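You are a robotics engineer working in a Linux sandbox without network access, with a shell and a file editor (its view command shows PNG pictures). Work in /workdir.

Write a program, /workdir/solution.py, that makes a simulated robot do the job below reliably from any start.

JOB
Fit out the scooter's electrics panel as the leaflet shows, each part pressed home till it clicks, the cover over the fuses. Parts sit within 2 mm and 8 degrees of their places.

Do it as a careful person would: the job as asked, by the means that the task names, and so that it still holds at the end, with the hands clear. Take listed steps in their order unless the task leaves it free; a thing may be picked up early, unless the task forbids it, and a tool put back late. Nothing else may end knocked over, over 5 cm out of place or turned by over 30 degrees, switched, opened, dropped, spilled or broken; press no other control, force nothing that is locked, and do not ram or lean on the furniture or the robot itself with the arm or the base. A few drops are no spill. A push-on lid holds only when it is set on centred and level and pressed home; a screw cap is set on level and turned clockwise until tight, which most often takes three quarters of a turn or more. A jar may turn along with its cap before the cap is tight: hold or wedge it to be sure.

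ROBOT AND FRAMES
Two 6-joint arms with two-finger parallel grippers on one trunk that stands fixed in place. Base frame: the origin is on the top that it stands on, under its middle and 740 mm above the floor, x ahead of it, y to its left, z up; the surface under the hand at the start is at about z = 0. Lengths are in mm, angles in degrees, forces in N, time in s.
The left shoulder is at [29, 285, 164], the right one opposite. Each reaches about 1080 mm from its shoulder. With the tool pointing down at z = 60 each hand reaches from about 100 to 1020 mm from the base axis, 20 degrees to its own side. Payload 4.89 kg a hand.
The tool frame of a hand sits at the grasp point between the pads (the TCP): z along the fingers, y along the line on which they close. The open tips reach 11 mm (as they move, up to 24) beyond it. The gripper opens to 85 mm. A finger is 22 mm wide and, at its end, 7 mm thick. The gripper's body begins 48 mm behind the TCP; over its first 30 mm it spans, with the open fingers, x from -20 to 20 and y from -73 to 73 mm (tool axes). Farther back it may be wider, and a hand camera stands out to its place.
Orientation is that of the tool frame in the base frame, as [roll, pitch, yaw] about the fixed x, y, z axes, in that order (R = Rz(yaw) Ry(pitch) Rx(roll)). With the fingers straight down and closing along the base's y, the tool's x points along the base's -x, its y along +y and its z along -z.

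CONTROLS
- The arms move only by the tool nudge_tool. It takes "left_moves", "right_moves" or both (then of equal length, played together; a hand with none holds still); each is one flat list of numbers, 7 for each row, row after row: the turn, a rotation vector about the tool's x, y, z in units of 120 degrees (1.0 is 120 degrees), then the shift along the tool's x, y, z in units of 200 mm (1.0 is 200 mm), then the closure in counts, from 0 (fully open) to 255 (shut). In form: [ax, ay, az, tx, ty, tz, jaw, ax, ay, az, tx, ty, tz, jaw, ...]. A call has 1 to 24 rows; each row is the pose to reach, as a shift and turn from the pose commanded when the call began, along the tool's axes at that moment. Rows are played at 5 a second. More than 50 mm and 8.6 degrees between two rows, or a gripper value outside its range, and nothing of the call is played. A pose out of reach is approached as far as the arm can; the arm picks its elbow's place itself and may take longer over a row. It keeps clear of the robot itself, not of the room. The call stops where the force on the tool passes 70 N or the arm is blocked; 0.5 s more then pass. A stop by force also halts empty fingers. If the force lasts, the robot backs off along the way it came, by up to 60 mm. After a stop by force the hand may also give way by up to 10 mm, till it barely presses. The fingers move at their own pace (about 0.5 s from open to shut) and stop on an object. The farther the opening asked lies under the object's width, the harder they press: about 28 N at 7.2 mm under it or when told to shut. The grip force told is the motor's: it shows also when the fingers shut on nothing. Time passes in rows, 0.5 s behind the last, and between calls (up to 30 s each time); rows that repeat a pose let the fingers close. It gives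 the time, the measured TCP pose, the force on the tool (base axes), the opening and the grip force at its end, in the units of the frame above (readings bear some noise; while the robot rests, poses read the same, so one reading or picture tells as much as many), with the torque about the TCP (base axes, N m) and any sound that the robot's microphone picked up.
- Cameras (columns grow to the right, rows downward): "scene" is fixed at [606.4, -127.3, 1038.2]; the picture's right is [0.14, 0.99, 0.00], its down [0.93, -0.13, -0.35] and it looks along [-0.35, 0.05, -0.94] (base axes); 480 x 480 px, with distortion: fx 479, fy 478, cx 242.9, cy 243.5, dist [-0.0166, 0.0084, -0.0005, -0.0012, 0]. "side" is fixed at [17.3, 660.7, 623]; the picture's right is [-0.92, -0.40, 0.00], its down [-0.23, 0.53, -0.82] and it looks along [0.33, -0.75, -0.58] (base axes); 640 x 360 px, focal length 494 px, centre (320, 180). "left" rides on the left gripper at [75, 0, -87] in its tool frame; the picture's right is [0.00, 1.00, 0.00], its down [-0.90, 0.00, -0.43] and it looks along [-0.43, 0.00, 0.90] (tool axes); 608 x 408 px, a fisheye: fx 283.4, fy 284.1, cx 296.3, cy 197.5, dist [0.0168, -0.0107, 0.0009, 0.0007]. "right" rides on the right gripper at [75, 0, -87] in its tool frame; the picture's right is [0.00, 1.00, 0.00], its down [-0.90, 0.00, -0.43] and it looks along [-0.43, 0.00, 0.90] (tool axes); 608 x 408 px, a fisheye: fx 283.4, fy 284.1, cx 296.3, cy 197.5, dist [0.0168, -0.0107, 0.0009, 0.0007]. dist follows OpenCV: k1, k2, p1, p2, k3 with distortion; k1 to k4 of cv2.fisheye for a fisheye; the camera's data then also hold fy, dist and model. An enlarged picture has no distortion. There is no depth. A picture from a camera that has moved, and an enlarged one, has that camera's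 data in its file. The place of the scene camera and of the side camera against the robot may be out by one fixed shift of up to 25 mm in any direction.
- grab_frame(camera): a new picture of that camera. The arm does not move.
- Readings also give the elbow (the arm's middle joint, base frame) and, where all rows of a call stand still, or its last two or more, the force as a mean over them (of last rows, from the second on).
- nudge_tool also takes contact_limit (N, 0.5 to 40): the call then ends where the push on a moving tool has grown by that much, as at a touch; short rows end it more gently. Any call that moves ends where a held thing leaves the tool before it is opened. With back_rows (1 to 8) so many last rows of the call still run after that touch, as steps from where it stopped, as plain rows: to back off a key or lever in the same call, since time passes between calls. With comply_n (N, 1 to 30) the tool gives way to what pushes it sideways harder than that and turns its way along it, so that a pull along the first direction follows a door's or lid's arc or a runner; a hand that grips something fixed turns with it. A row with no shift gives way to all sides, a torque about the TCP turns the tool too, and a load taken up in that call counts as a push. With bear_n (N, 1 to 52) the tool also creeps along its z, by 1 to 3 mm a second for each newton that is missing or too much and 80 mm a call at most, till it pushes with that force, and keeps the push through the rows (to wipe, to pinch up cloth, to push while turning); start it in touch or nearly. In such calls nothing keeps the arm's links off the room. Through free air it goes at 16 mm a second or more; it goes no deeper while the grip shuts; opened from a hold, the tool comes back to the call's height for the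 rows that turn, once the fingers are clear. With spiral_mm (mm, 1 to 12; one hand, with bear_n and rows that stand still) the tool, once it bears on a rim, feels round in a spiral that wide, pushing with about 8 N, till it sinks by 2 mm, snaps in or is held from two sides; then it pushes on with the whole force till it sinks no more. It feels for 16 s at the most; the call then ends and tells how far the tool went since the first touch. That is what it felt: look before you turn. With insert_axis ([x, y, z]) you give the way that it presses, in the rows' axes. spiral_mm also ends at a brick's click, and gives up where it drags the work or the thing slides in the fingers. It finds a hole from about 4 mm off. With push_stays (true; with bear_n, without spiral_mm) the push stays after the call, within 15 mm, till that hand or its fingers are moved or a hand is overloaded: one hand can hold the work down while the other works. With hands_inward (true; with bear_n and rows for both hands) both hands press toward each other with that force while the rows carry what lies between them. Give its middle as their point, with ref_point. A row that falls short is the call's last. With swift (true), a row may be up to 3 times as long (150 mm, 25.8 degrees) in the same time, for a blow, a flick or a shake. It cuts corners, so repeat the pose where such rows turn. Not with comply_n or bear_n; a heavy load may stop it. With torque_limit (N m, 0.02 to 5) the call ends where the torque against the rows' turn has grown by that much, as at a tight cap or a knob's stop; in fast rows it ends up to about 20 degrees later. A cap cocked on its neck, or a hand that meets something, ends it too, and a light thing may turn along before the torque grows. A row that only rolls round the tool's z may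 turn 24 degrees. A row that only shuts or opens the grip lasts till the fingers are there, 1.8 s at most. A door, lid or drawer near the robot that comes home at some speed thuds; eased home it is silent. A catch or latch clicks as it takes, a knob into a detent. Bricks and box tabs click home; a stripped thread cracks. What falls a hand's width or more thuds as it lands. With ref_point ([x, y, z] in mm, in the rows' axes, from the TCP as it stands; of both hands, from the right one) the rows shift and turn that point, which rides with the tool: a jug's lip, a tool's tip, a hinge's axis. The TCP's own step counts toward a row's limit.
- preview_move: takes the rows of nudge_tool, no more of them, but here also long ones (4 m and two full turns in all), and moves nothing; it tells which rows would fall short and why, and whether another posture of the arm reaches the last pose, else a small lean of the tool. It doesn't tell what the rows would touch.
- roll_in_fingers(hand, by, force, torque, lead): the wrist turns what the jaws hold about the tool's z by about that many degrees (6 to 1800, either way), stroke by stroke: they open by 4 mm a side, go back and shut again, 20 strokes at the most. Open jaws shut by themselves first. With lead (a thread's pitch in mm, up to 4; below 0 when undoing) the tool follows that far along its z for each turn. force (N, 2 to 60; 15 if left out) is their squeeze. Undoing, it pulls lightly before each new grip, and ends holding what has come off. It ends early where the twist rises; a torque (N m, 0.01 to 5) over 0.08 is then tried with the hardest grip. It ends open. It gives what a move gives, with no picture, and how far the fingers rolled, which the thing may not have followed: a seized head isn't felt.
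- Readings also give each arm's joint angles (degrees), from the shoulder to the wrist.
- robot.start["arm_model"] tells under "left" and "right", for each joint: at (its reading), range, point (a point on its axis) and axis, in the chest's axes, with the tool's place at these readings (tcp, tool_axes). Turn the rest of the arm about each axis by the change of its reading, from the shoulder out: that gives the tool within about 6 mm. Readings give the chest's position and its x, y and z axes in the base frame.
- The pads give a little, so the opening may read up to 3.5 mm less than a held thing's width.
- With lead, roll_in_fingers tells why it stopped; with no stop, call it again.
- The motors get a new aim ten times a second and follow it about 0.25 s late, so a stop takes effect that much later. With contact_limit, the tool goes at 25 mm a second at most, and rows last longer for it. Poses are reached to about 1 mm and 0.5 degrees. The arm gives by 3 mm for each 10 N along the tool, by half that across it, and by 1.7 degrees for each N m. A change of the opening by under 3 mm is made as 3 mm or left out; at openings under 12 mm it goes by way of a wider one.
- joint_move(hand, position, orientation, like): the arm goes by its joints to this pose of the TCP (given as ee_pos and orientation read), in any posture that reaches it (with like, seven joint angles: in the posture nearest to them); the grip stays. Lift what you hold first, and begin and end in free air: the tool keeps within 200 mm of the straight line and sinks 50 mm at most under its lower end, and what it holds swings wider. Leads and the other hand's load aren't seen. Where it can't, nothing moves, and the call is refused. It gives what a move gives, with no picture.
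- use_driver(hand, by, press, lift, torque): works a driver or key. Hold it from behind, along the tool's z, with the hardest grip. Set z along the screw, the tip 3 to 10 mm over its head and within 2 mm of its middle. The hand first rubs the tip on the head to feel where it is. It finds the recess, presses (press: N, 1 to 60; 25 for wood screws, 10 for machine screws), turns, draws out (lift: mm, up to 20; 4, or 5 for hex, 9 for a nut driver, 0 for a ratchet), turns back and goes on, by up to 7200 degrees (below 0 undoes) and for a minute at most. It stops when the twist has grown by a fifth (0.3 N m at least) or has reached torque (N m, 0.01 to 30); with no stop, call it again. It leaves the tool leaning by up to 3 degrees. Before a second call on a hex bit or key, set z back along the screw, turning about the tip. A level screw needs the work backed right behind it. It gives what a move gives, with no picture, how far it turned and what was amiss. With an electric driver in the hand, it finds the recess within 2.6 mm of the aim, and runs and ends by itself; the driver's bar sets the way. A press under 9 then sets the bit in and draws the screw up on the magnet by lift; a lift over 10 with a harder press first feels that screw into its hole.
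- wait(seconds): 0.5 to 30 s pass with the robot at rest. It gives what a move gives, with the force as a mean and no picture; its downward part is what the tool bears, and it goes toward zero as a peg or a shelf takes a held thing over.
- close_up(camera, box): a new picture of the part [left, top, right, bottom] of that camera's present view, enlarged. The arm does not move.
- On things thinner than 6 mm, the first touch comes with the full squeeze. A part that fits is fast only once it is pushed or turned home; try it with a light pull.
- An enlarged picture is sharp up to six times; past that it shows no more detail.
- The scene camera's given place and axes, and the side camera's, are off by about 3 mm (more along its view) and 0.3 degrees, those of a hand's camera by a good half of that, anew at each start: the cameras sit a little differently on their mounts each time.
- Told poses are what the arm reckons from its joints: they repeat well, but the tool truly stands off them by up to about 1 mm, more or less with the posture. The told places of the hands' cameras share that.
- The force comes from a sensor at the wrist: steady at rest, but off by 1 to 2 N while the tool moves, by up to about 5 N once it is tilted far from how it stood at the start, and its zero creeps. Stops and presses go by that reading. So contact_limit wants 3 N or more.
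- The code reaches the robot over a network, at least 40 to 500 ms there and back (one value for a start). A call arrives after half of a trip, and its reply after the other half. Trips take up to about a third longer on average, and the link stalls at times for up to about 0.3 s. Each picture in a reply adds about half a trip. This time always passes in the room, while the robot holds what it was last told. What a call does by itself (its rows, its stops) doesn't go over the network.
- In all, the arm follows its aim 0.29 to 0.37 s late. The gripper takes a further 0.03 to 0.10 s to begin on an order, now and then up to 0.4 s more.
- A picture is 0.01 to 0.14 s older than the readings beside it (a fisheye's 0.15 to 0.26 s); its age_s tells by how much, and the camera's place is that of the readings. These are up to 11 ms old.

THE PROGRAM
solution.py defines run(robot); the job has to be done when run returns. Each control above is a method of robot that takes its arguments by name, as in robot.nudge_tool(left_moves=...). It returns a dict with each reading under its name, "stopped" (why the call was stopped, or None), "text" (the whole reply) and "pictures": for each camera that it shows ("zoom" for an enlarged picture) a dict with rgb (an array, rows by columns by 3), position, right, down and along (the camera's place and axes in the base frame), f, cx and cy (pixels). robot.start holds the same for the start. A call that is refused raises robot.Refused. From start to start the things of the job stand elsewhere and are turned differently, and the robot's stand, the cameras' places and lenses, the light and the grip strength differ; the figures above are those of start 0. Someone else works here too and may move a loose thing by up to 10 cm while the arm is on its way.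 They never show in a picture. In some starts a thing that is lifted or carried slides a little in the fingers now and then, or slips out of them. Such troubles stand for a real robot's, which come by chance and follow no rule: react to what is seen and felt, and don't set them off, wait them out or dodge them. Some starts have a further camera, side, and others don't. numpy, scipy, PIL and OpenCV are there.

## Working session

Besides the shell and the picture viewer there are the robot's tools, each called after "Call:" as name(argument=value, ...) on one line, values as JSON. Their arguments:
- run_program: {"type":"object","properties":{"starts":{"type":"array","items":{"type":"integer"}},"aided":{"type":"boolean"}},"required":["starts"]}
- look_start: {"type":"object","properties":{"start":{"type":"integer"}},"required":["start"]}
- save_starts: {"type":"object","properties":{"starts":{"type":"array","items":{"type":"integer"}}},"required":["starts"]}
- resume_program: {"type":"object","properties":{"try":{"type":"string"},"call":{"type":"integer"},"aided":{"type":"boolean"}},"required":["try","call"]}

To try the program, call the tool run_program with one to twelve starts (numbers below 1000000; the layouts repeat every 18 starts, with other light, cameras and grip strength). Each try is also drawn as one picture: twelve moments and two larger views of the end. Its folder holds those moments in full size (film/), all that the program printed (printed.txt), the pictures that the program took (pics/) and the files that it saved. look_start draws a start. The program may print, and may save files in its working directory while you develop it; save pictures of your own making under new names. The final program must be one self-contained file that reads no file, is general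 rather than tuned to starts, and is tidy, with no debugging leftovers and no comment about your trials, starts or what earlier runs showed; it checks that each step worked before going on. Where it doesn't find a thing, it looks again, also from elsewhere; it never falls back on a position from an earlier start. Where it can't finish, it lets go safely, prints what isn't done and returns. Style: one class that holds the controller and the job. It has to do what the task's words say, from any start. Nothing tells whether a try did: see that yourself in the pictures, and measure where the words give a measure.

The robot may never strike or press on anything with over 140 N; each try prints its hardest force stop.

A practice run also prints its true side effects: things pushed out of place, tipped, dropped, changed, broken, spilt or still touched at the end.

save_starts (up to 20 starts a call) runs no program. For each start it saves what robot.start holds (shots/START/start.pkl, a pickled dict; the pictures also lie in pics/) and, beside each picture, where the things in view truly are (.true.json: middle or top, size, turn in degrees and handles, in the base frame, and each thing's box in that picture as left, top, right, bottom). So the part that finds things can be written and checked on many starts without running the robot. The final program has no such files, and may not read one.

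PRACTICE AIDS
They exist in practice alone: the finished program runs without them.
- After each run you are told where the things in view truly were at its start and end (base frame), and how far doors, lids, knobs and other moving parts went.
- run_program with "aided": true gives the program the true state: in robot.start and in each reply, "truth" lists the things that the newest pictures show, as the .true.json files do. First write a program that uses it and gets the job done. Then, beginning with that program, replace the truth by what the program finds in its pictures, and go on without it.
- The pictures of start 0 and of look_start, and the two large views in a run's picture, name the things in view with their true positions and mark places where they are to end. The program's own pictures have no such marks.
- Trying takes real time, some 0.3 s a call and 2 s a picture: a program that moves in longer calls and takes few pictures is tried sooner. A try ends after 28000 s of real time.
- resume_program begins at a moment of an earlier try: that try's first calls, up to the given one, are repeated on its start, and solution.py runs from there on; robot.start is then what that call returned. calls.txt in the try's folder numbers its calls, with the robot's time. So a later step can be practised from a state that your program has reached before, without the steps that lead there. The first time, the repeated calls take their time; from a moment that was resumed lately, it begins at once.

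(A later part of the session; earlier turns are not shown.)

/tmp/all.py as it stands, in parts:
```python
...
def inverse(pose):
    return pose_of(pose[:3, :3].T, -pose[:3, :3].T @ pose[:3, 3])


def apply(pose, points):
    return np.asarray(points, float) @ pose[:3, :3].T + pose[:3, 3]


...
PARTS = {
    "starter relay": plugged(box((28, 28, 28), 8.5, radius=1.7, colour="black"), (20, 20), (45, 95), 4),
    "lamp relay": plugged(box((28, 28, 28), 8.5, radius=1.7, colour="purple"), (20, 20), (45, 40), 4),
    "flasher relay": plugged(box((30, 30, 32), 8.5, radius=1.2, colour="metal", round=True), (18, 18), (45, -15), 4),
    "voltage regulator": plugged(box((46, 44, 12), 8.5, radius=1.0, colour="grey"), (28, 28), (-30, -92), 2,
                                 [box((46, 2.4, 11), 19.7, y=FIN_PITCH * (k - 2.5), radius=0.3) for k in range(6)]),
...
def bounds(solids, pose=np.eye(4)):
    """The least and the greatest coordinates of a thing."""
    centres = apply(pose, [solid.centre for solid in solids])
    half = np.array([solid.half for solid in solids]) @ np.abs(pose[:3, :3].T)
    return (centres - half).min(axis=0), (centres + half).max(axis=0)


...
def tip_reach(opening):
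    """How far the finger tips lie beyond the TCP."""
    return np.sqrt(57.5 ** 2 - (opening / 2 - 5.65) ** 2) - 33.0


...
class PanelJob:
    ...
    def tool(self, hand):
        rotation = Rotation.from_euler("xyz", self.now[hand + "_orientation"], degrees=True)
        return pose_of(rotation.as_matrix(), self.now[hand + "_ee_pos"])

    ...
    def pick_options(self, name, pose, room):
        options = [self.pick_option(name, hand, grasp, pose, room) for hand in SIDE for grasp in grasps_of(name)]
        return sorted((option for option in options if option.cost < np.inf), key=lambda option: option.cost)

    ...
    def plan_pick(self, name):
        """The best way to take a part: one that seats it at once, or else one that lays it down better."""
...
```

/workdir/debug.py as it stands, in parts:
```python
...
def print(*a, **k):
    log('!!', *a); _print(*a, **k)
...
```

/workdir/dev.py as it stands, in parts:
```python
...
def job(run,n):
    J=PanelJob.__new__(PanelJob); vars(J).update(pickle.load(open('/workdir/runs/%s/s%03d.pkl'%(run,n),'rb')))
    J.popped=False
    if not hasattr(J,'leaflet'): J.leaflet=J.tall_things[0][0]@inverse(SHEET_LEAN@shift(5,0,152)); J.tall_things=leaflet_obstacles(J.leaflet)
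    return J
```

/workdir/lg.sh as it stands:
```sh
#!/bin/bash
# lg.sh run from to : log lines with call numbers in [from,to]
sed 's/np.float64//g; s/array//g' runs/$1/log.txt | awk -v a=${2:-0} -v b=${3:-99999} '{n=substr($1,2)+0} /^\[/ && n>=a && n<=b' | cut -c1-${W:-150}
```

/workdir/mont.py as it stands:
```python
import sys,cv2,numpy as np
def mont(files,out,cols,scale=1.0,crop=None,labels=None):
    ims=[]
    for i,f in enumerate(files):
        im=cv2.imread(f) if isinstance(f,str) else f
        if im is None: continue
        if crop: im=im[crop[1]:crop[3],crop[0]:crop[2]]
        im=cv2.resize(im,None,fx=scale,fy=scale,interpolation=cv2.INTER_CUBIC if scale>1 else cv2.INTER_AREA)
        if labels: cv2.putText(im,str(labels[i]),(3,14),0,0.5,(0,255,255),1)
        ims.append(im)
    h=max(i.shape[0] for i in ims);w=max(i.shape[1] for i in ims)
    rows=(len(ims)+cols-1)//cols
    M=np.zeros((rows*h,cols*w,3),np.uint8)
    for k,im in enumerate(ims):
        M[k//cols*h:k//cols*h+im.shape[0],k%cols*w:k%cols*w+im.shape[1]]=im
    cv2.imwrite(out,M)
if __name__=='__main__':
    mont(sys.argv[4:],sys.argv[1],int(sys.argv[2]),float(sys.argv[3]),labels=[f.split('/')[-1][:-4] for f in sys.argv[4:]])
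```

```bash
cd /workdir && R=runs/023_start409; python mont.py v/m1.png 3 0.8 $R/d117*.jpg $R/d125*.jpg $R/d127*.jpg $R/d135*.jpg $R/d255*.jpg $R/d287*.jpg 2>&1 | tail -1; cat src/e_grasp.py
```

```text
# ---------------------------------------------------------------- ways to grip, to look and to move

ROW = (44.0, 7.4)
HOVER, SEAT_HOVER = 45.0, 32.0
REGRIP_COST, DEAD_END_COST, SHUNNED_COST = 2.0, 15.0, 6.0
# Where a part is offered to its socket, one try after the other: along the pads, across them, and a turn for cans.
TRIES = [(0, 0, 0), (0, 0, 4), (0, 0, -4), (1.4, 0, 0), (-1.4, 0, 0), (0, 1.2, 0), (0, -1.2, 0), (0, 0, 8), (0, 0, -8),
         (2.8, 0, 0), (-2.8, 0, 0), (1.4, 1.2, 0), (-1.4, -1.2, 0), (1.4, -1.2, 0), (-1.4, 1.2, 0), (4.2, 0, 0),
         (-4.2, 0, 0)]
# Places round the panel by which a part may be carried.
BYPASS = [(x, y, z) for x in (-135, 135) for y in (-215, -90, 0, 50, 100, 215) for z in (62, 95)]
STRAIGHT_DOWN = np.array([[0.0, 0, -1]])
OTHER = {"left": "right", "right": "left"}
PARK = {hand: shift(310, side * 300, 470) @ DOWN for hand, side in SIDE.items()}


@functools.cache
def grasps_of(name):
    """The ways to grip a part: the tool's pose in the part's frame, the width between the pads, and a cost."""
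    part = PARTS[name]
    body, (bottom, top) = part.solids[0], bounds(part.solids)
    low, thin = body.centre - body.half, part.kind == "fuse"
    corners, inset = np.array(list(itertools.product(*zip(low, top)))), 0.7 if thin else 2.0
    pad = np.float32([(-11, 0), (11, 0), (11, -PAD_LENGTH), (-11, -PAD_LENGTH)])
    grasps = []
    for closing, angle in itertools.product(range(2 if thin else 3), range(0, 360, 15)):
        width, y = (top - bottom)[closing], np.eye(3)[closing]
        z = apply(spin(y * angle), np.eye(3)[closing - 1])
        x = np.cross(y, z)
        # The tips go past the middle, but stop short of the faces on which the part may rest.
        tip, overhang = (low + top) / 2 + 12 * z, PAD_WIDTH / 2 * np.abs(x)
        tip = np.where(z < -0.45, np.maximum(tip, low + inset + overhang - [0, 0, 0.2 * thin]), tip)
        tip = np.where(z > 0.45, np.minimum(tip, top - inset - overhang), tip)
        tip[closing] = (bottom + top)[closing] / 2
        if thin:
            offsets = [(np.array([0, 0, up]) - back * z, abs(up) / 16 + back / 3)
                       for up in (0, 4, -4, 8, -8) for back in (0, 1.2, 3.5)]
        else:
            offsets = [(side * max(8.0, 0.7 * body.half @ np.abs(x)) * x, 1.2 * abs(side)) for side in (0, 1, -1)]
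        for offset, extra in offsets + [(-9 * z, 0)]:
            tips = pose_of(np.array([x, y, z]).T, tip + offset)
            face = cv2.convexHull(np.float32(apply(inverse(tips), corners)[:, ::2]))
            area = cv2.intersectConvexConvex(face, pad)[0]
            if width < 62 and area > (11.5 if thin else 130) and face[..., 1].min() > -46:
                cost = 1.2 * max(0, 1 - area / (40 if thin else 400)) + extra + 0.8 * (closing == 2)
                grasps += [Record(pose=tips @ turn("z", flip) @ shift(z=-tip_reach(width)), width=width, cost=cost)
                           for flip in (0, 180)]
    return sorted(grasps, key=lambda grasp: grasp.cost)


def from_above(tool, width):
    """Tells whether the hand comes from above, with pads that stay over the table when they shut on `width`."""
    tips = itertools.product((-PAD_WIDTH / 2, PAD_WIDTH / 2), (-width / 2, width / 2), [tip_reach(width)])
    return tool[2, 2] < -0.45 and apply(tool, list(tips))[:, 2].min() > 0.2


def overreach(hand, point):
    """The cost of working on the other hand's side."""
    return (max(0, -SIDE[hand] * point[1]) / 150) ** 2


def ways_of(part):
    """The turns that leave a part's shape as it is."""
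    return [turn("z", 360 * k / part.ways) for k in range(part.ways)]


def seats_of(part):
    return [shift(*part.seat, PANEL_TOP) @ way for way in ways_of(part)]


def camera_pose(eye, yaw, tilt):
    """The tool's pose that puts its camera at `eye`."""
    return shift(*eye) @ turn("z", yaw) @ turn("y", tilt) @ DOWN @ shift(*-CAMERA)


STATIONS = [(hand, camera_pose((360, side * y, 420), -90 * side, tilt))
            for hand, side in SIDE.items() for y, tilt in ((340, 26), (130, 10))]


def joint_path(arm, start, end):
    """(joints, tool pose) at steps that are short enough for one row each."""
    count = 1
    while True:
        steps = [(joints, arm_frames(arm, joints)[3]) for joints in np.linspace(start, end, count + 1)]
        worst = max(np.max(np.divide(apart(a[1], b[1]), ROW)) for a, b in zip(steps, steps[1:]))
        if worst <= 1:
            return steps[1:]
        count = max(count + 1, int(count * worst))


def posture_holds(arm, joints):
    """Tells whether the arm, sent to the tool pose of these joint angles, takes these very angles."""
    taken = arm_joints(arm, arm_frames(arm, joints)[3], spare=1.0)
    return taken is not None and np.abs(taken - joints).max() < 0.1 and abs(joints[4] - 90) < 78


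def stopovers(arm, first, last, poses, strays):
    """Joint angles at which a way may bend: at `poses`, back from and above its ends, and at `strays` chance places."""
    poses = poses + [shift(z=up) @ arm_frames(arm, end)[3] @ shift(z=-back)
                     for end in (first, last) for back in (0, 90) for up in (0, 40, 80, 140, 220, 320) if back or up]
    stops = [joints for joints in (arm_joints(arm, pose) for pose in poses) if joints is not None]
    chance = np.random.default_rng(strays)
    for share in np.clip(chance.uniform(-0.3, 1.3, strays), 0, 1):
        stops.append(first + share * (last - first) + chance.normal(0, 25, 6) * chance.uniform(0.2, 1))
    return [joints for joints in stops if posture_holds(arm, joints)]


def shortest_way(stops, weights, passable, patience=400):
    """The shortest chain of stops from the first to the second, or None. Only the legs that it needs are tried."""
    lengths = (np.linalg.norm((stops[:, None] - stops) * [1, 1, 1, 0.6, 0.6, 0.4], axis=2) + 8) * weights
    passable = functools.cache(passable)
    for _ in range(patience):
        before, chain = dijkstra(lengths, indices=1, return_predecessors=True)[1], [0]
        while chain[-1] != 1:
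            if before[chain[-1]] < 0:
                return None
            chain.append(before[chain[-1]])
        barred = next((leg for leg in itertools.pairwise(chain) if not passable(*leg)), None)
        if barred is None:
            return stops[chain]
        lengths[barred] = lengths[barred[::-1]] = np.inf
    return None


def share_over(points, things, margin):
    """For each two points, how much of the line between them runs over the things or within `margin` of them."""
    lines = np.linspace(points[:, None], points[None], 12) * [1, 1, 0] + [0, 0, 10]
    gaps = ball_gaps(np.pad(lines.reshape(-1, 3), ((0, 0), (0, 1))), stacked(things))
    return (gaps.min(axis=0) < margin).reshape(lines.shape[:3]).mean(axis=0)


def fingertip_poses(part, pose):
    """(cost, pose) of the ways to set the shut finger tips on top of a part, the best first."""
    points = apply(levelled(part, pose), lattice(hull_of(part)[0], 1.5))
    crown, found = points[points[:, 2] > points[:, 2].max() - 1], []
    middle = np.array([*crown.mean(axis=0)[:2], crown[:, 2].max()])
    for yaw, tilt, offset in itertools.product(range(0, 360, 15), (0, -25, 25, -50, 50), offsets_within(15, 5)):
        face = shift(*middle) @ turn("z", yaw) @ shift(*offset)
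        under = (np.abs(apply(inverse(face), crown)[:, :2]) < [2 if tilt else PAD_WIDTH / 2 - 1, PAD_THICKNESS - 1])
        if under.all(axis=1).sum() >= min(3, len(crown)):
            tool = face @ turn("y", tilt) @ DOWN @ shift(np.sign(tilt) * PAD_WIDTH / 2, 0, -tip_reach(0))
            found.append((abs(tilt) / 25 + np.linalg.norm(offset) / (4 if tilt else 8), tool))
    return sorted(found, key=lambda option: option[0])


def pushing_poses(part, pose, way):
    """(cost, pose) of the ways to set the shut finger tips down behind a part that is to be pushed along a way."""
    frame, pose, found = turn("z", bearing(way)), levelled(part, pose), []
    (low, high), hull = bounds(hull_of(part), inverse(frame) @ pose), stacked(placed(pose, hull_of(part)))
    for yaw, aside, height in itertools.product(range(0, 360, 90), (0, -4, 4, -8, 8), (2, 4.5, 8, 12)):
        if low[2] + height < high[2] - 2.5:
            tools = (frame @ shift(low[0] - back, (low[1] + high[1]) / 2 + aside, low[2] + height) @ turn("z", yaw)
                     @ DOWN @ shift(z=-tip_reach(0)) for back in itertools.count(4, 1.5))
            tool = next(tool for tool in tools if box_gaps(tool, finger_sweep(0, 0), hull).min() > 2)
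            found.append((abs(aside) / 3.5 + height / 8, tool))
    return found
```

View /workdir/v/m1.png

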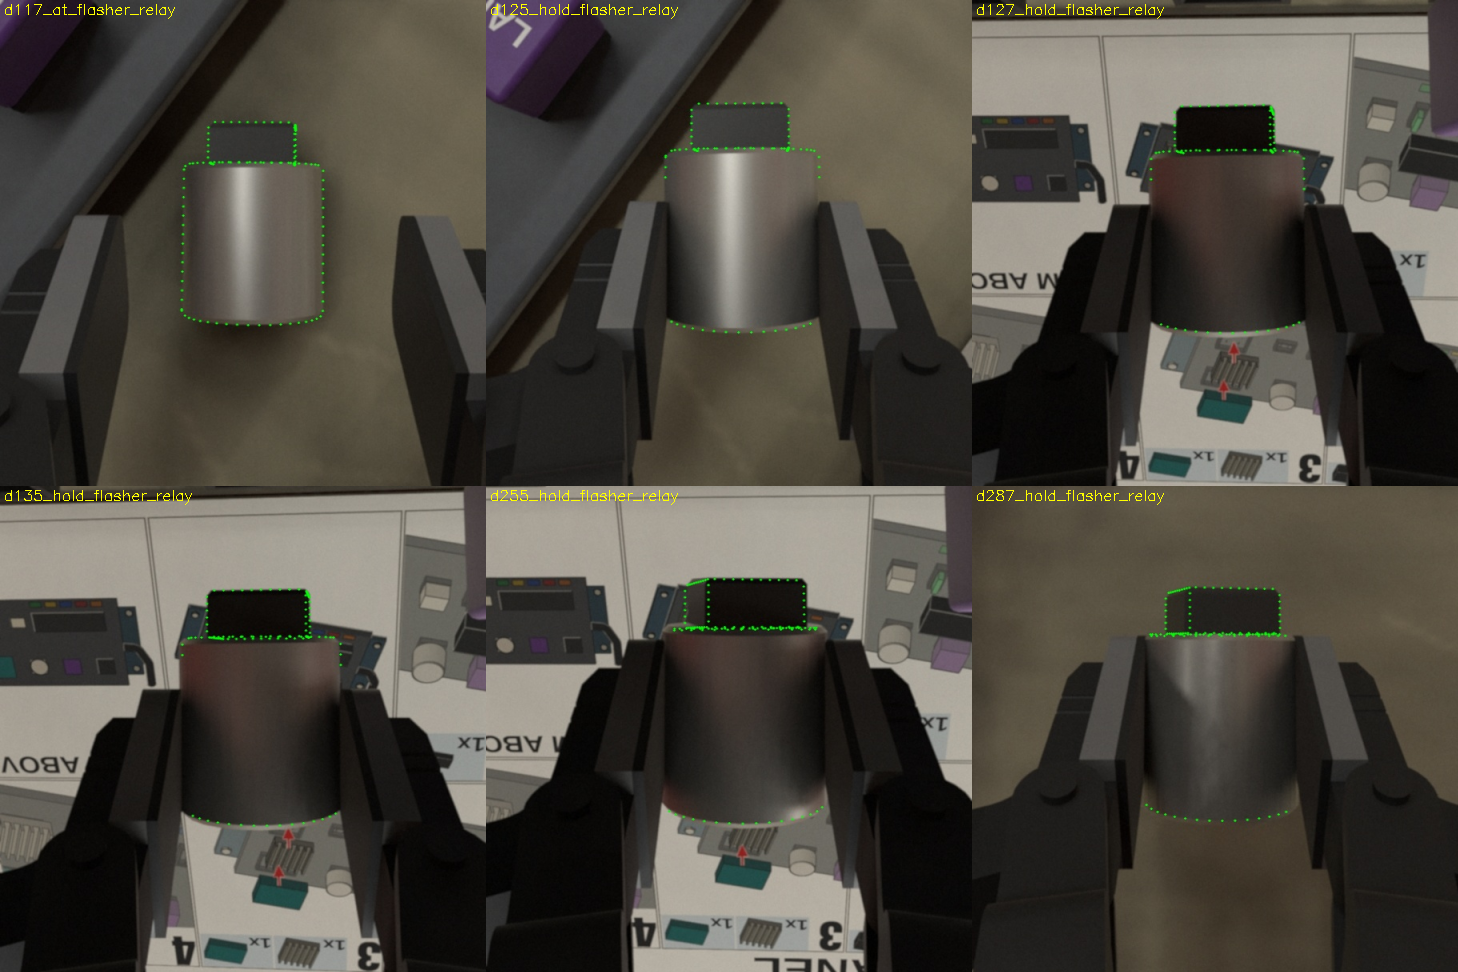

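```bash
cd /workdir && W=150 ./lg.sh 023_start406 0 130 | grep -v identify | sed -n 1,75p
```

```text
[5 9] mount left [-0.34 0.83 2.25]
[11 21] mount right [0.76 0.64 0.89]
[32 57] SURVEY panel [357.56 29.8 -0.] 0.33 block [290.05 -239.89] leaf [658.68 37.92 147.7] edges [781. 697. 613.] missing []
[34 68] inspected starter relay [5.64 1.25]
[34 68] PLAN starter relay ('left', 'direct', 'tilt', 45, 'camera', 'top', 'w', 28.0, 'slack', 13, 0.9) 0.6s
[38 82] track [512.73 148.36 14.] moved [1.56 0.02] score 0.80 edges 0.60 up [-0. 1. -0.]
[44 93] shut 28.0 43.8 F [0.6 -0.1 2.3]
[46 94] hold [0.15 -0.8 0.34] [0.03 0.64 -0.02] score 0.82 share 0.72 tilt 45 camera top
[49 103] hold [-1.01 0.6 0.16] [0.01 0. 0.05] score 0.86 share 0.61 tilt 45 camera low
[50 103] panel off [-1.56 0.93 0.22] 0.13
[53 109] press to [386.19 125.98 59.28] F [0.2 -0.4 1.2]
[54 111]  [386. 125.5 67.5] F [-0.4 -0.4 10.2] op 28.0
[55 113]  [385.8 125.5 67.4] F [-1. 0. 24.1] op 28.0
[56 114]  [386. 125.8 67.5] F [0.4 -2.8 7.] op 28.0
[56 114] PRESSED starter relay False
[59 117] hold [-0.1 0.55 0.14] [-0. -0.14 0.01] score 0.89 share 0.61 tilt 46 camera low
[60 117] panel off [-1.67 1.14 0.54] 0.34
[63 123] press to [384.2 125.75 59.66] F [-0.2 -0.6 1.2]
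[64 125]  [383.8 125.7 67.4] F [-0.4 0.3 9.7] op 28.0
[65 127]  [383.5 125.6 67.3] F [-0.5 0.4 23.6] op 28.0
[66 128]  [383.8 125.6 67.4] F [0.6 0.2 6.7] op 28.0
[66 128] PRESSED starter relay False
[69 131] hold [-0.2 -0.77 0.33] [0.02 -0.23 0.] score 0.86 share 0.62 tilt 46 camera low
[70 131] panel off [-1.7 0.78 0.62] 0.19
[73 137] press to [386.87 126.08 59.89] F [-0.1 -0.8 1.1]
[74 139]  [387.2 126. 67.6] F [0. -0.3 9.3] op 28.0
[75 141]  [386.9 125.9 67.5] F [-0.8 0.5 23.5] op 28.0
[76 142]  [387.2 126. 67.6] F [0.3 -0.3 6.9] op 28.0
[76 142] PRESSED starter relay False
[79 145] hold [0.16 0.21 -0.42] [0.01 -0.24 0.03] score 0.88 share 0.60 tilt 45 camera low
[80 145] panel off [-2.31 0.99 0.57] 0.12
[83 151] press to [385.43 127.24 59.71] F [-0.2 -0.4 0.8]
[84 153]  [385.9 126.2 67.5] F [-1. -0.3 9.9] op 28.0
[85 155]  [385.6 126.3 67.4] F [-1.3 -2.2 23.3] op 28.0
[86 156]  [385.9 126.2 67.5] F [0.4 -0.1 6.7] op 28.0
[86 156] PRESSED starter relay False
[89 159] hold [-0.17 0.02 0.18] [0.02 0.04 0.02] score 0.88 share 0.61 tilt 45 camera low
[90 159] panel off [-2.24 0.84 0.65] 0.31
[93 165] press to [384.94 124.77 59.8] F [-0.3 -0.9 1.3]
[94 167]  [384.2 124.8 67.4] F [-0.9 -0.7 8.7] op 28.0
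[95 168]  [383.9 124.8 67.3] F [-1.1 0. 20.4] op 28.0
[96 170]  [384.2 124.7 67.4] F [0. -0.5 7.2] op 28.0
[96 170] PRESSED starter relay False
[99 173] hold [0.08 0.2 -0.11] [0.02 -0.09 0.01] score 0.88 share 0.59 tilt 45 camera low
[100 173] panel off [3.99 0.97 0.37] 0.19
[103 179] press to [388.72 125.81 59.53] F [0. -0.6 0.7]
[104 181]  [388.8 125.4 67.4] F [-0.5 -0.3 10.] op 28.0
[105 182]  [388.6 125.4 67.3] F [-1.6 -0.2 21.2] op 28.0
[106 184]  [388.4 125.4 67.4] F [2.2 -0.5 7.3] op 28.0
[106 184] PRESSED starter relay False
[109 187] hold [-0.23 -0.16 0.37] [0.02 0.04 0.] score 0.89 share 0.60 tilt 45 camera low
[110 187] panel off [0.74 0.95 0.35] 0.08
[113 193] press to [390.82 125.92 59.6] F [0. 0.2 1.5]
[114 195]  [391.6 125.4 65.8] F [4. 0.5 5.4] op 28.0
[115 196]  [391.5 125.5 63.5] F [2.5 0. 12.] op 28.0
[116 198]  [391.4 125.5 62.5] F [-0.8 0.9 16.9] op 28.0
[117 200]  reply None ['heard: snap']
[117 200]  [391.5 125.4 59.3] F [-0.6 0.2 17.3] op 28.0
[118 201]  [391.7 125.4 59.4] F [0.1 -0.6 6.9] op 28.0
[118 201] PRESSED starter relay True
[121 205] SEAT starter relay True score 0.54 share 0.81 off [0.21 -1.77 -0.48]
[124 212] inspected lamp relay [2.6 0.64]
[124 212] PLAN lamp relay ('left', 'direct', 'tilt', 30, 'camera', 'low', 'w', 28.0, 'slack', 13, 1.0) 0.5s
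[127 221] track [480.08 257.87 14.] moved [2.83 0.17] score 0.84 edges 0.87 up [0. 1. 0.]
```

```bash
cd /workdir && grep -n "yellow fuse: it has left" runs/023_start407/log.txt | head -1; W=190 ./lg.sh 023_start407 330 900 | grep -v -E "^\[[0-9]+ [0-9]+\]  \[|press to|panel off|identify False" | sed -n 1,140p
```

```text
186:[359 791] !! yellow fuse: it has left the fingers
[330 713] SEAT green fuse True score 0.87 share 0.82 off [0.49 0.38 -1.02]
[330 713] PLAN yellow fuse ('right', 'relay', 'tilt', 0, 'camera', 'top', 'w', 19.1, 'slack', 13, 4.8) 6.9s
[332 726] track [317.83 -126.04 2.6] moved [1.5 0.13] score 0.90 edges 0.90 up [0. 1. 0.]
[338 737] shut 19.1 30.0 F [1.6 1.3 0.]
[340 739] hold [0.19 0.77 0.13] [0.02 0.05 -0.04] score 0.81 share 0.71 tilt 0 camera top
[342 750] hold [0.33 -0.73 0.23] [0.02 0.09 -0.01] score 0.89 share 0.74 tilt 0 camera low
[344 756]  reply stopped in row 12 (right hand): the force on the tool changed by as much as was asked; the commanded pose now lies on the row's line, as far along as the tool got []
[346 760] laid yellow fuse [338.74 -168.5 2.6]
[346 760] PLAN yellow fuse ('right', 'direct', 'tilt', 60, 'camera', 'top', 'w', 19.1, 'slack', 13, 2.6) 0.6s
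[349 769] track [339.19 -168.65 2.6] moved [0.47 0.95] score 0.94 edges 0.89 up [0. 1. 0.]
[355 780] shut 18.8 29.8 F [0.4 2.6 1.]
[357 782] hold [0.61 0.36 0.44] [0. -0.02 -0.01] score 0.90 share 0.72 tilt 60 camera top
[359 791]  reply stopped in row 4 (right hand): the held thing left the tool; the commanded pose is now the measured one []
[359 791] !! yellow fuse: it has left the fingers
[359 791] FIND yellow fuse
[369 813] PINPOINT yellow fuse asked [300. 81. 27.] at [301.8 78.5 27.4] panel [-9. -1. 27.] up [-0. 1. -0.] score 0.88 edges 0.78 share 1.00 [] 6s
[369 813] PLAN yellow fuse None 0.4s
[369 813] DRAG yellow fuse [305.68 69.5 27.45]
[369 813] drag plan ('left', 'side', 'tilt', 0, 'way', ([11.91, 44.43, 0.]), 'cost 2.1 total 7.0') 7s
[371 831] shut 0.0 22.3 F [1.2 0.4 -0.3]
[378 849] FIND yellow fuse
[387 864] PINPOINT yellow fuse asked [313. 124. 27.] at [313. 120.6 27.3] panel [3. 41. 27.] up [-0. 1. -0.] score 0.86 edges 0.73 share 1.00 [] 6s
[387 864] PLAN yellow fuse ('left', 'relay', 'tilt', 0, 'camera', 'top', 'w', 19.1, 'slack', 7, 10.3) 5.2s
[392 888] track [315.61 111.32 27.27] moved [0.33 0.08] score 0.85 edges -1.00 up [-0. 1. -0.]
[395 894]  reply stopped in row 2 (left hand): the force on the tool changed by as much as was asked; the commanded pose now lies on the row's line, as far along as the tool got []
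[396 896] !! yellow fuse: the left arm did not get through
[401 903] !! yellow fuse: it is not where it was
[401 903] FIND yellow fuse
[409 918] PINPOINT yellow fuse asked [313. 124. 27.] at [313. 120.7 27.4] panel [3. 41. 27.] up [-0. 1. -0.] score 0.89 edges 0.78 share 1.00 [] 6s
[409 918] PLAN yellow fuse ('left', 'relay', 'tilt', 0, 'camera', 'low', 'w', 19.1, 'slack', 7, 10.2) 5.0s
[413 937] track [315.7 111.9 27.44] moved [0.56 0.42] score 0.83 edges -1.00 up [-0. 1. -0.]
[419 948] shut 0.0 20.1 F [-1.1 -0.5 3.]
[420 950] !! yellow fuse: the fingers did not shut on it
[421 952] FIND yellow fuse
[432 976] PINPOINT yellow fuse asked [326. 125. 27.] at [327.2 121.5 27.3] panel [17. 42. 27.] up [0. 1. -0.] score 0.91 edges 0.82 share 0.95 [] 5s
[432 976] PLAN yellow fuse None 0.4s
[432 976] DRAG yellow fuse [329.26 112. 27.31]
[432 976] drag plan ('left', 'side', 'tilt', 0, 'way', ([-19.41, 72.44, 0.]), 'cost 3.1 total 6.1') 7s
[434 992] shut 0.0 22.4 F [-1.8 -0.7 -1.9]
[441 1011] FIND yellow fuse
[451 1032] PINPOINT yellow fuse asked [326. 161. 27.] at [324.5 158.2 27.4] panel [14. 78. 27.] up [0. 1. 0.] score 0.91 edges 0.84 share 1.00 [] 5s
[451 1032] PLAN yellow fuse ('left', 'relay', 'tilt', 0, 'camera', 'low', 'w', 19.1, 'slack', 7, 10.8) 4.6s
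[455 1052] track [320.33 149.12 27.41] moved [0.24 0.04] score 0.85 edges -1.00 up [0. 1. 0.]
[461 1064] shut 18.8 30.1 F [-0.8 0.1 -1.3]
[463 1066] hold [0.52 0.25 0.45] [-0.02 0.18 0.03] score 0.83 share 0.76 tilt 0 camera top
[464 1072]  reply stopped in row 4 (left hand): the held thing left the tool; the commanded pose is now the measured one []
[464 1072] !! yellow fuse: it has left the fingers
[464 1072] FIND yellow fuse
[468 1077] identify True [402. 96.] 9 [('yellow fuse', 0.79)] (([394.4, 85. , 2.6]), 0.0, 0.93)
[470 1081] identify True [399. 97.] 20 [('yellow fuse', 0.88)] (([394.4, 84.8, 2.6]), 0.0, 0.89)
[470 1081] inspected yellow fuse [0.3 0.05]
[470 1081] PLAN yellow fuse None 0.4s
[470 1081] DRAG yellow fuse [394.42 84.75 2.6]
[470 1081] drag plan ('left', 'top', 'tilt', 0, 'way', ([34., 0., 0.]), 'cost 3.8 total 5.1') 7s
[471 1092] shut 0.0 24.8 F [-0.6 -0.2 -1.3]
[476 1104]  reply stopped in row 12 (left hand): the force on the tool changed by as much as was asked; the commanded pose now lies on the row's line, as far along as the tool got []
[478 1110] FIND yellow fuse
[482 1115] identify True [448. 96.] 10 [('yellow fuse', 0.96)] (([441.9, 84.6, 2.6]), 0.0, 1.0)
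[482 1115] PLAN yellow fuse ('left', 'relay', 'tilt', 0, 'camera', 'low', 'w', 19.1, 'slack', 13, 7.1) 5.5s
[485 1127] track [441.62 84.67 2.6] moved [0.27 0.78] score 0.94 edges 0.88 up [-0. 1. -0.]
[489 1136] shut 19.1 29.9 F [-0.2 0.5 -0.9]
[491 1137] hold [0.26 0.28 0.2] [0.01 0.07 -0.02] score 0.89 share 0.76 tilt 0 camera low
[494 1150] hold [-0.23 -0.44 -0.1] [0.02 0.14 -0.03] score 0.83 share 0.76 tilt 0 camera low
[496 1155]  reply stopped in row 11 (left hand): the force on the tool changed by as much as was asked; the commanded pose now lies on the row's line, as far along as the tool got []
[498 1158] laid yellow fuse [475. -87. 2.6]
[498 1158] PLAN yellow fuse ('right', 'direct', 'tilt', 60, 'camera', 'top', 'w', 19.1, 'slack', 13, 2.6) 0.6s
[502 1171] track [475.68 -86.18 2.6] moved [1.06 0.46] score 0.96 edges 0.93 up [0. 1. 0.]
[508 1182] shut 18.8 29.6 F [2.8 1.2 3.8]
[510 1184] hold [0.3 0.75 0.22] [0. -0.02 -0.01] score 0.91 share 0.71 tilt 60 camera top
[513 1193] hold [-0.3 0.23 -0.21] [0.01 0. -0.01] score 0.88 share 0.71 tilt 30 camera low
[520 1205]  reply None ['heard: snap']
[521 1207] PRESSED yellow fuse True
[524 1211] SEAT yellow fuse True score 0.81 share 0.82 off [0.17 -0.5 -0.95]
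[524 1211] PLAN blue fuse ('right', 'direct', 'tilt', 60, 'camera', 'top', 'w', 19.1, 'slack', 13, 3.7) 0.4s
[527 1220] track [443.23 -178.39 2.6] moved [1.27 0.34] score 0.96 edges 0.93 up [0. 1. 0.]
[531 1228] shut 18.8 30.1 F [1.1 2.1 0.9]
[533 1230] hold [0.13 1.02 0.1] [-0.01 -0.03 0.] score 0.91 share 0.71 tilt 60 camera top
[535 1240]  reply stopped in row 7 (right hand): the held thing left the tool; the commanded pose is now the measured one []
[535 1240] !! blue fuse: it has left the fingers
[535 1240] FIND blue fuse
[545 1264] PINPOINT blue fuse asked [216. 122. 2.] at [217.6 116.1 9.7] panel [-93. 37. 10.] up [1. -0. -0.] score 0.71 edges 0.72 share 1.00 [] 5s
[545 1264] PLAN blue fuse None 0.9s
[545 1264] DRAG blue fuse [216.37 106.47 9.66]
[545 1264] drag plan ('left', 'top', 'tilt', 0, 'way', ([-13.86, 8. , 0.]), 'cost 3.0 total 3.3') 14s
[547 1289] shut 0.0 23.5 F [-1.6 -0.2 -2.7]
[552 1301]  reply stopped in row 11 (left hand): the force on the tool changed by as much as was asked; the commanded pose now lies on the row's line, as far along as the tool got []
[554 1307] FIND blue fuse
[558 1311] identify True [204. 100.] 10 [('blue fuse', 0.95)] (([201.4, 87. , 2.6]), 0.0, 1.0)
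[558 1311] PLAN blue fuse ('left', 'relay', 'tilt', 0, 'camera', 'low', 'w', 19.1, 'slack', 7, 6.3) 4.8s
[561 1324] track [201.13 87.17 2.6] moved [0.31 0.31] score 0.94 edges 0.90 up [-0. 1. -0.]
[567 1335] shut 18.8 29.7 F [0. 0.7 -2.]
[569 1337] hold [-0.39 0.16 -0.23] [0. 0.07 -0.01] score 0.87 share 0.76 tilt 0 camera top
[571 1347] hold [-0.21 -0.59 -0.08] [0.01 0.12 -0.02] score 0.84 share 0.76 tilt 0 camera low
[573 1353]  reply stopped in row 12 (left hand): the force on the tool changed by as much as was asked; the commanded pose now lies on the row's line, as far along as the tool got []
[575 1357] laid blue fuse [338.74 -168.5 2.6]
[575 1357] PLAN blue fuse ('right', 'direct', 'tilt', 60, 'camera', 'top', 'w', 19.1, 'slack', 13, 2.6) 0.6s
[579 1368] track [339.69 -168.93 2.6] moved [1.04 0.04] score 0.97 edges 0.94 up [0. 1. 0.]
[585 1380] shut 18.8 29.7 F [0.5 1. 0.4]
[587 1381] hold [0.19 0.31 0.15] [0.01 -0.04 -0.02] score 0.92 share 0.72 tilt 60 camera top
[590 1390] hold [0.2 0.33 0.13] [0.01 0. -0.02] score 0.91 share 0.71 tilt 30 camera low
[597 1402]  reply None ['heard: snap']
[598 1404] PRESSED blue fuse True
[601 1408] SEAT blue fuse True score 0.91 share 0.82 off [0.29 0.11 -0.43]
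[601 1408] PLAN red fuse ('left', 'relay', 'tilt', 0, 'camera', 'low', 'w', 19.1, 'slack', 13, 5.5) 4.4s
[604 1422] track [154.19 112.4 2.6] moved [0.54 0.] score 0.96 edges 0.91 up [-0. 1. 0.]
[610 1434] shut 19.1 29.6 F [-0.4 1.1 -1.9]
[612 1435] hold [-0.09 -0.11 -0.01] [-0.01 0.14 0.01] score 0.82 share 0.76 tilt 0 camera low
[614 1444] hold [0.47 0.25 0.34] [-0.02 0.1 0.03] score 0.83 share 0.76 tilt 0 camera low
[616 1450]  reply stopped in row 13 (left hand): the force on the tool changed by as much as was asked; the commanded pose now lies on the row's line, as far along as the tool got []
[618 1453] laid red fuse [337. -175. 2.6]
[618 1453] PLAN red fuse ('right', 'direct', 'tilt', 60, 'camera', 'top', 'w', 19.1, 'slack', 13, 2.6) 0.5s
[621 1463] track [337.15 -175.84 2.6] moved [0.85 0.16] score 0.96 edges 0.92 up [0. 1. 0.]
[627 1474] shut 18.8 30.1 F [-0.8 1.8 1.6]
[629 1476] hold [-0.18 0.11 -0.1] [0. -0.05 -0.] score 0.91 share 0.72 tilt 60 camera top
[631 1484] hold [0.3 0.5 0.23] [-0.01 -0.01 0.] score 0.91 share 0.71 tilt 60 camera top
[633 1490]  reply stopped in row 12 (right hand): the force on the tool changed by as much as was asked; the commanded pose now lies on the row's line, as far along as the tool got []
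[635 1493] laid red fuse [363.74 -168.5 2.6]
[635 1493] PLAN red fuse ('right', 'direct', 'tilt', 60, 'camera', 'top', 'w', 19.1, 'slack', 13, 8.6) 5.3s
[636 1493] track [364.15 -168.8 2.6] moved [0.51 0.] score 0.96 edges 0.91 up [-0. 1. 0.]
[642 1510] shut 18.8 29.5 F [0. 1.5 1.4]
[644 1512] hold [-0.02 0.51 -0.01] [-0. -0.01 0.] score 0.90 share 0.71 tilt 60 camera top
[645 1519]  reply stopped in row 24 (right hand): the held thing left the tool; the commanded pose is now the measured one []
[645 1519] !! red fuse: it has left the fingers
[645 1519] FIND red fuse
[649 1524] identify True [220. -19.] 10 [('red fuse', 0.92)] (([232. , -16.5, 2.6]), 0.0, 1.0)
[649 1524] PLAN red fuse ('right', 'relay', 'tilt', 0, 'camera', 'low', 'w', 19.1, 'slack', 13, 9.3) 5.2s
[653 1542] track [231.98 -17.8 2.6] moved [1.31 0.54] score 0.95 edges 0.91 up [-0. 1. 0.]
[659 1554] shut 18.8 29.7 F [1.6 1. 0.1]
[661 1555] hold [-0.02 0.28 0.03] [-0. 0.13 0.] score 0.90 share 0.76 tilt 0 camera low
[663 1570]  reply stopped in row 11 (right hand): the held thing left the tool; the commanded pose is now the measured one []
[663 1570] !! red fuse: it has left the fingers
[663 1570] FIND red fuse
[672 1586] PINPOINT red fuse asked [244. 23. 27.] at [240.7 24.4 27.3] panel [-70. -55. 27.] up [0. 1. 0.] score 0.91 edges 0.83 share 0.99 [] 6s
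[672 1586] PLAN red fuse ('left', 'relay', 'tilt', 0, 'camera', 'top', 'w', 19.1, 'slack', 13, 10.2) 5.3s
[676 1612] track [231.99 29.38 27.28] moved [0.61 0.04] score 0.87 edges -1.00 up [0. 1. 0.]
[682 1623] shut 0.0 24.1 F [-1.8 1.8 2.4]
[683 1626] !! red fuse: the fingers did not shut on it
[684 1627] FIND red fuse
[695 1653] PINPOINT red fuse asked [249. 32. 27.] at [246.5 33. 27.4] panel [-64. -47. 27.] up [0. 1. 0.] score 0.89 edges 0.78 share 1.00 [] 7s
[695 1653] PLAN red fuse ('right', 'relay', 'tilt', 0, 'camera', 'top', 'w', 19.1, 'slack', 7, 11.2) 5.8s
```

```bash
cd /workdir && R=runs/023_start407; head -3 $R/calls.txt | cut -c1-300; for n in 393 394 395 396 414 415 416 417 418 419 420 677 678 679 680 681 682 683; do sed -n "$((n+0))p" $R/calls.txt | cut -c1-200; done; ls $R | grep -E "^d(39[0-9]|40[0-9]|41[0-9]|43[0-9]|67[0-9]|69[0-9])"; W=190 ./lg.sh 023_start407 690 900 | grep -v -E "^\[[0-9]+ [0-9]+\]  \[|press to|panel off|identify False" | grep -E "thud|!!|PINP|DRAG|drag|shut|PRESSED"
```

```text
1 1.3 s nudge_tool
2 3.2 s nudge_tool
3 6.1 s nudge_tool
393 890.1 s nudge_tool
394 892.8 s nudge_tool
395 894.3 s nudge_tool
396 896.0 s nudge_tool
414 939.0 s nudge_tool
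415 941.7 s nudge_tool
416 943.2 s nudge_tool
417 944.7 s nudge_tool
418 946.2 s nudge_tool
419 948.1 s nudge_tool
420 950.5 s nudge_tool
677 1614.1 s nudge_tool
678 1616.8 s nudge_tool
679 1618.3 s nudge_tool
680 1619.8 s nudge_tool
681 1621.3 s nudge_tool
682 1623.2 s nudge_tool
683 1625.5 s nudge_tool
d392_at_yellow_fuse.jpg
d401_id_yellow_fuse.jpg
d409_pin0_yellow_fuse.jpg
d409_pin1_yellow_fuse.jpg
d409_pin2_yellow_fuse.jpg
d413_at_yellow_fuse.jpg
d432_pin0_yellow_fuse.jpg
d432_pin1_yellow_fuse.jpg
d432_pin2_yellow_fuse.jpg
d672_pin0_red_fuse.jpg
d672_pin1_red_fuse.jpg
d672_pin2_red_fuse.jpg
d676_at_red_fuse.jpg
d695_pin0_red_fuse.jpg
d695_pin1_red_fuse.jpg
d695_pin2_red_fuse.jpg
d698_at_red_fuse.jpg
[695 1653] PINPOINT red fuse asked [249. 32. 27.] at [246.5 33. 27.4] panel [-64. -47. 27.] up [0. 1. 0.] score 0.89 edges 0.78 share 1.00 [] 7s
[704 1684] shut 18.8 29.9 F [1.5 0.6 0.5]
[721 1725] shut 18.8 29.6 F [-0.4 0.8 1.7]
[734 1750] PRESSED red fuse True
[745 1777] shut 18.8 29.9 F [1.1 0.3 0.3]
[760 1817] shut 18.8 29.8 F [-0.4 -1.3 1.5]
[763 1826]  reply stopped in row 23 (right hand): the held thing left the tool; the commanded pose is now the measured one ['heard: thud']
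[763 1826] !! orange fuse: it has left the fingers
[777 1863] shut 18.8 30.3 F [1.3 0.2 0.4]
[793 1900] shut 18.8 29.8 F [-0.6 1.3 1.2]
[805 1923] PRESSED orange fuse True
[820 1956] shut 32.7 29.7 F [-0.9 1. -1.4]
[834 1985] PRESSED fuse cover True
```

```bash
cd /workdir && R=runs/023_start407; python mont.py v/m1.png 3 0.75 $R/d392*.jpg $R/d413*.jpg $R/d432_pin0*.jpg $R/d672_pin0*.jpg $R/d676*.jpg $R/d695_pin0*.jpg; cat dev.py | head -40; ls $R | grep -E "^s(38[0-9]|39[0-9]|40[0-9]|41[0-9]|42[0-9]|67[0-9]|68[0-9])"
```

```text
import pickle,glob,time,sys,json
open('/tmp/all.py','w').write(''.join(open(f).read() for f in sorted(glob.glob('/workdir/src/[a-h]_*.py')))); exec(compile(open('/tmp/all.py').read(),'/tmp/all.py','exec'))
from mont import mont
np.set_printoptions(precision=2,suppress=True,linewidth=170)
def shots(path): return pickle.load(open(path+'/shots.pkl','rb'))
def bgr(a): return np.ascontiguousarray(a[...,::-1])
def old_blinds(tool,opening):
    return placed(tool,finger_solids(opening)+[box((40,130,45),-93),box((75,75,60),-150)])
def prep(v):
    if not hasattr(v,'blinds'): v.blinds=hand_blinds(v.tool,v.opening)
    return v
def draw(v,solids,pose,blinds=(),im=None,col=(0,255,0),crop=None,size=300):
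    im=bgr(v.rgb).copy() if im is None else im
    e=outline(v,solids,pose,blinds)
    if crop:
        c=project(v,apply(pose,solids[0].centre)); r=crop*scale_at(v,pose[:3,3]); k=size/2/r
        M=np.array([[k,0,size/2-k*c[0]],[0,k,size/2-k*c[1]]]); im=cv2.warpAffine(im,M,(size,size),flags=cv2.INTER_CUBIC); px=e.pixels*k+M[:,2]
    else: px=e.pixels
    for p,w in zip(px,e.weights): cv2.circle(im,tuple(np.round(p*16).astype(int)),14,col if w>.9 else (255,255,0),-1,cv2.LINE_AA,4)
    return im
RUNS={int(p.split('start')[1]):p for p in glob.glob('/workdir/runs/00[67]_start*')}
def vw(run,n):
    v=pickle.load(open('/workdir/runs/%s/v%03d.pkl'%(run,n),'rb')); v.rgb=cv2.imdecode(v.rgb,1); return v
def gam(im,g=0.6): return np.uint8(255*(im/255.)**g)
def job(run,n):
    J=PanelJob.__new__(PanelJob); vars(J).update(pickle.load(open('/workdir/runs/%s/s%03d.pkl'%(run,n),'rb')))
    J.popped=False
    if not hasattr(J,'leaflet'): J.leaflet=J.tall_things[0][0]@inverse(SHEET_LEAN@shift(5,0,152)); J.tall_things=leaflet_obstacles(J.leaflet)
    return J
s387.pkl
s397.pkl
s401.pkl
s409.pkl
s421.pkl
s672.pkl
s684.pkl
```

View /workdir/v/m1.png

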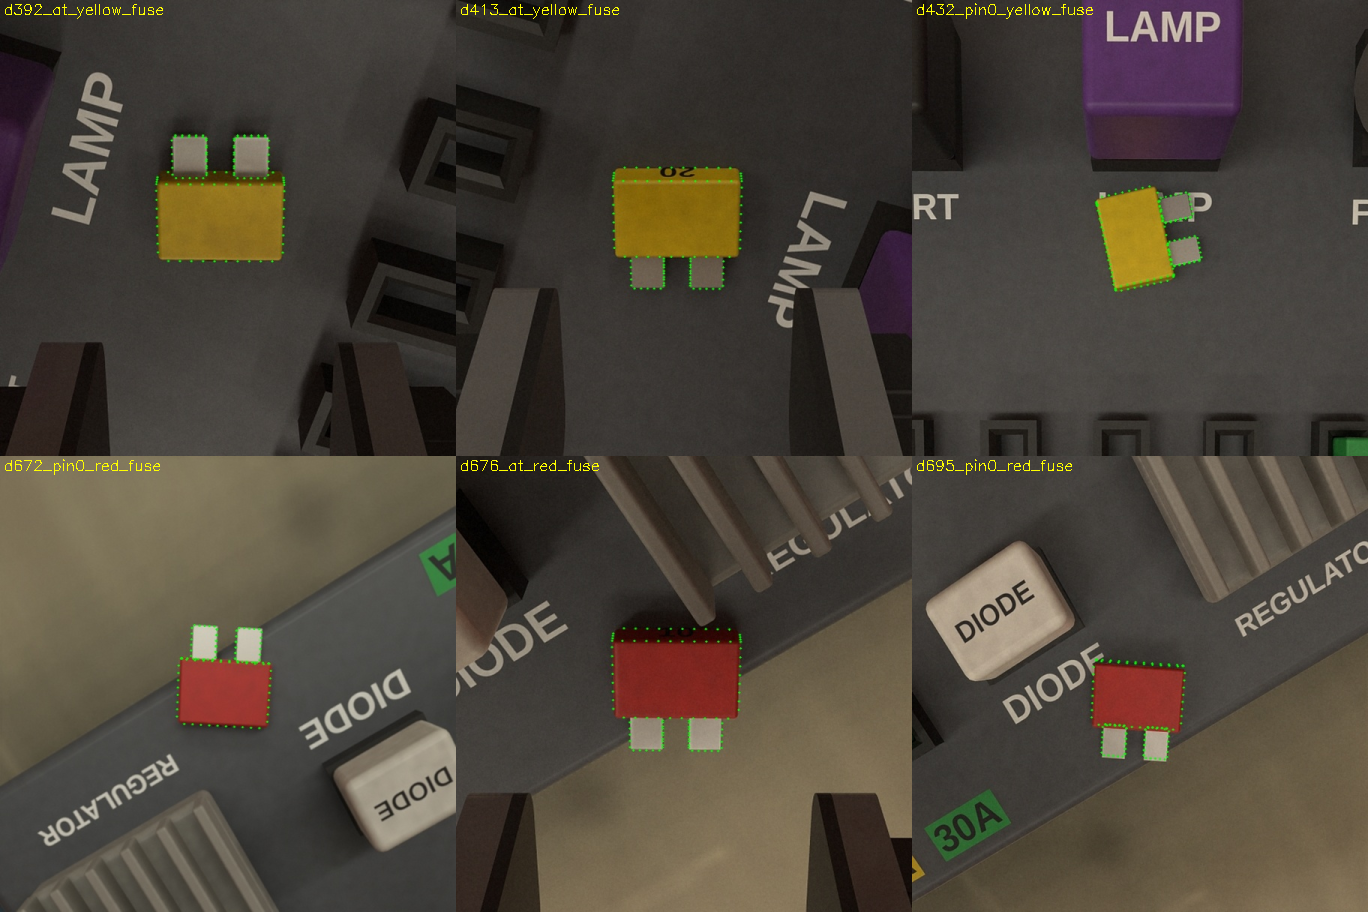

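```bash
cd /workdir && cat > t47.py <<'E'
from dev import *
for n,name in ((387,'yellow fuse'),(409,'yellow fuse'),(672,'red fuse'),(695,'red fuse'),(451,'yellow fuse')):
    J=job('023_start407',n); pose=J.loose[name].pose
    p=J.plan_pick(name)
    tips=apply(p.tool,[0,0,tip_reach(p.grasp.width)])
    print(n,'panel z',J.panel[2,3],'bottom',bounds(PARTS[name].solids,pose)[0][2].round(2),'tip',tips,'in part',apply(inverse(pose),tips),'gcost',round(p.grasp.cost,2),'cost',round(p.cost,2),p.slack)
    room=J.room(name)
    for o in J.pick_options(name,pose,room)[:6]:
        print('    ',o.hand,round(o.cost,2),round(o.grasp.cost,2),o.grasp.width,apply(inverse(pose),apply(o.tool,[0,0,tip_reach(o.grasp.width)])),o.slack, round(np.degrees(np.arccos(-o.tool[2,2].clip(-1,1)))))
E
OMP_NUM_THREADS=1 python t47.py; grep -n "def levelled" -A14 src/d_plan.py;  grep -n "def lies_plainly" -A8 src/d_plan.py
```

```text
387 panel z -3.1197171128708333e-08 bottom 24.67 tip [310.88 127.55  26.57] in part [ 0.  -0.7 17. ] gcost 0.65 cost 3.11 7
     left 3.11 0.65 19.1 [ 0.  -0.7 17. ] 7 0
     left 3.11 0.65 19.1 [ 0.  -0.7 17. ] 7 0
     left 3.19 1.16 19.1 [ 0.  -0.7 21. ] 7 0
     left 3.19 1.16 19.1 [ 0.  -0.7 21. ] 7 0
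     right 3.79 0.65 19.1 [ 0.  -0.7 17. ] 7 0
     right 3.79 0.65 19.1 [ 0.  -0.7 17. ] 7 0
409 panel z -3.1197171128708333e-08 bottom 24.84 tip [310.84 127.6   26.74] in part [ 0.  -0.7 17. ] gcost 0.65 cost 3.01 7
     left 3.01 0.65 19.1 [ 0.  -0.7 17. ] 7 0
     left 3.13 1.16 19.1 [ 0.  -0.7 21. ] 7 0
     right 3.69 0.65 19.1 [ 0.  -0.7 17. ] 7 0
     right 3.69 0.65 19.1 [ 0.  -0.7 17. ] 7 0
     left 3.79 0.42 19.1 [ 0.    0.95 20.11] 4.5 15
     left 3.79 0.42 19.1 [ 0.    0.95 20.11] 4.5 15
672 panel z -3.1197171128708333e-08 bottom 24.68 tip [240.04  24.82  26.58] in part [ 0.  -0.7  9. ] gcost 0.65 cost 0.96 13
     left 0.96 0.65 19.1 [ 0.  -0.7  9. ] 13 0
     left 0.96 0.65 19.1 [ 0.  -0.7  9. ] 13 0
     left 0.98 0.25 19.1 [ 0.  -1.9  9. ] 13 0
     left 0.98 0.25 19.1 [ 0.  -1.9  9. ] 13 0
     right 0.99 0.65 19.1 [ 0.  -0.7  9. ] 13 0
     right 0.99 0.65 19.1 [ 0.  -0.7  9. ] 13 0
695 panel z -3.1197171128708333e-08 bottom 24.76 tip [242.58  35.62  25.46] in part [ 0.  -1.9  5. ] gcost 0.5 cost 2.0 7
     left 1.96 0.5 19.1 [ 0.  -1.9  5. ] 7 0
     right 2.0 0.5 19.1 [ 0.  -1.9  5. ] 7 0
     right 2.0 0.5 19.1 [ 0.  -1.9  5. ] 7 0
     left 2.21 1.16 19.1 [-0.  -0.7  5. ] 7 0
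     right 2.25 1.16 19.1 [-0.  -0.7  5. ] 7 0
     right 2.25 1.16 19.1 [-0.  -0.7  5. ] 7 0
451 panel z -3.1197171128708333e-08 bottom 24.81 tip [322.57 153.84  25.51] in part [ 0.  -1.9  5. ] gcost 0.5 cost 3.66 7
     left 3.66 0.5 19.1 [ 0.  -1.9  5. ] 7 0
     left 3.66 0.5 19.1 [ 0.  -1.9  5. ] 7 0
     left 3.91 1.16 19.1 [ 0.  -0.7  5. ] 7 0
     left 3.91 1.16 19.1 [ 0.  -0.7  5. ] 7 0
     right 4.81 0.5 19.1 [ 0.  -1.9  5. ] 7 0
     right 4.81 0.5 19.1 [ 0.  -1.9  5. ] 7 0
158:def levelled(part, pose):
159-    """The frame in which a part is gripped: for a can on its side, the one with its y axis up."""
160-    if part.solids[0].round and abs(pose[2, 2]) < 0.5:
161-        return pose @ turn("z", bearing(pose[2]) - 90)
162-    return pose
163-
164-
165-def lies_plainly(part, pose):
166-    """Tells whether a part rests on the table in one of its stances."""
167-    frame = levelled(part, pose)
168-    return bounds(hull_of(part), frame)[0][2] < 1 and np.abs(frame[2, :3]).max() > 0.999
169-
170-
171-def family_of(name):
172-    """The parts that share a part's colour; black, white and all between count as one."""
165:def lies_plainly(part, pose):
166-    """Tells whether a part rests on the table in one of its stances."""
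167-    frame = levelled(part, pose)
168-    return bounds(hull_of(part), frame)[0][2] < 1 and np.abs(frame[2, :3]).max() > 0.999
169-
170-
171-def family_of(name):
172-    """The parts that share a part's colour; black, white and all between count as one."""
173-    def tint(part):
```

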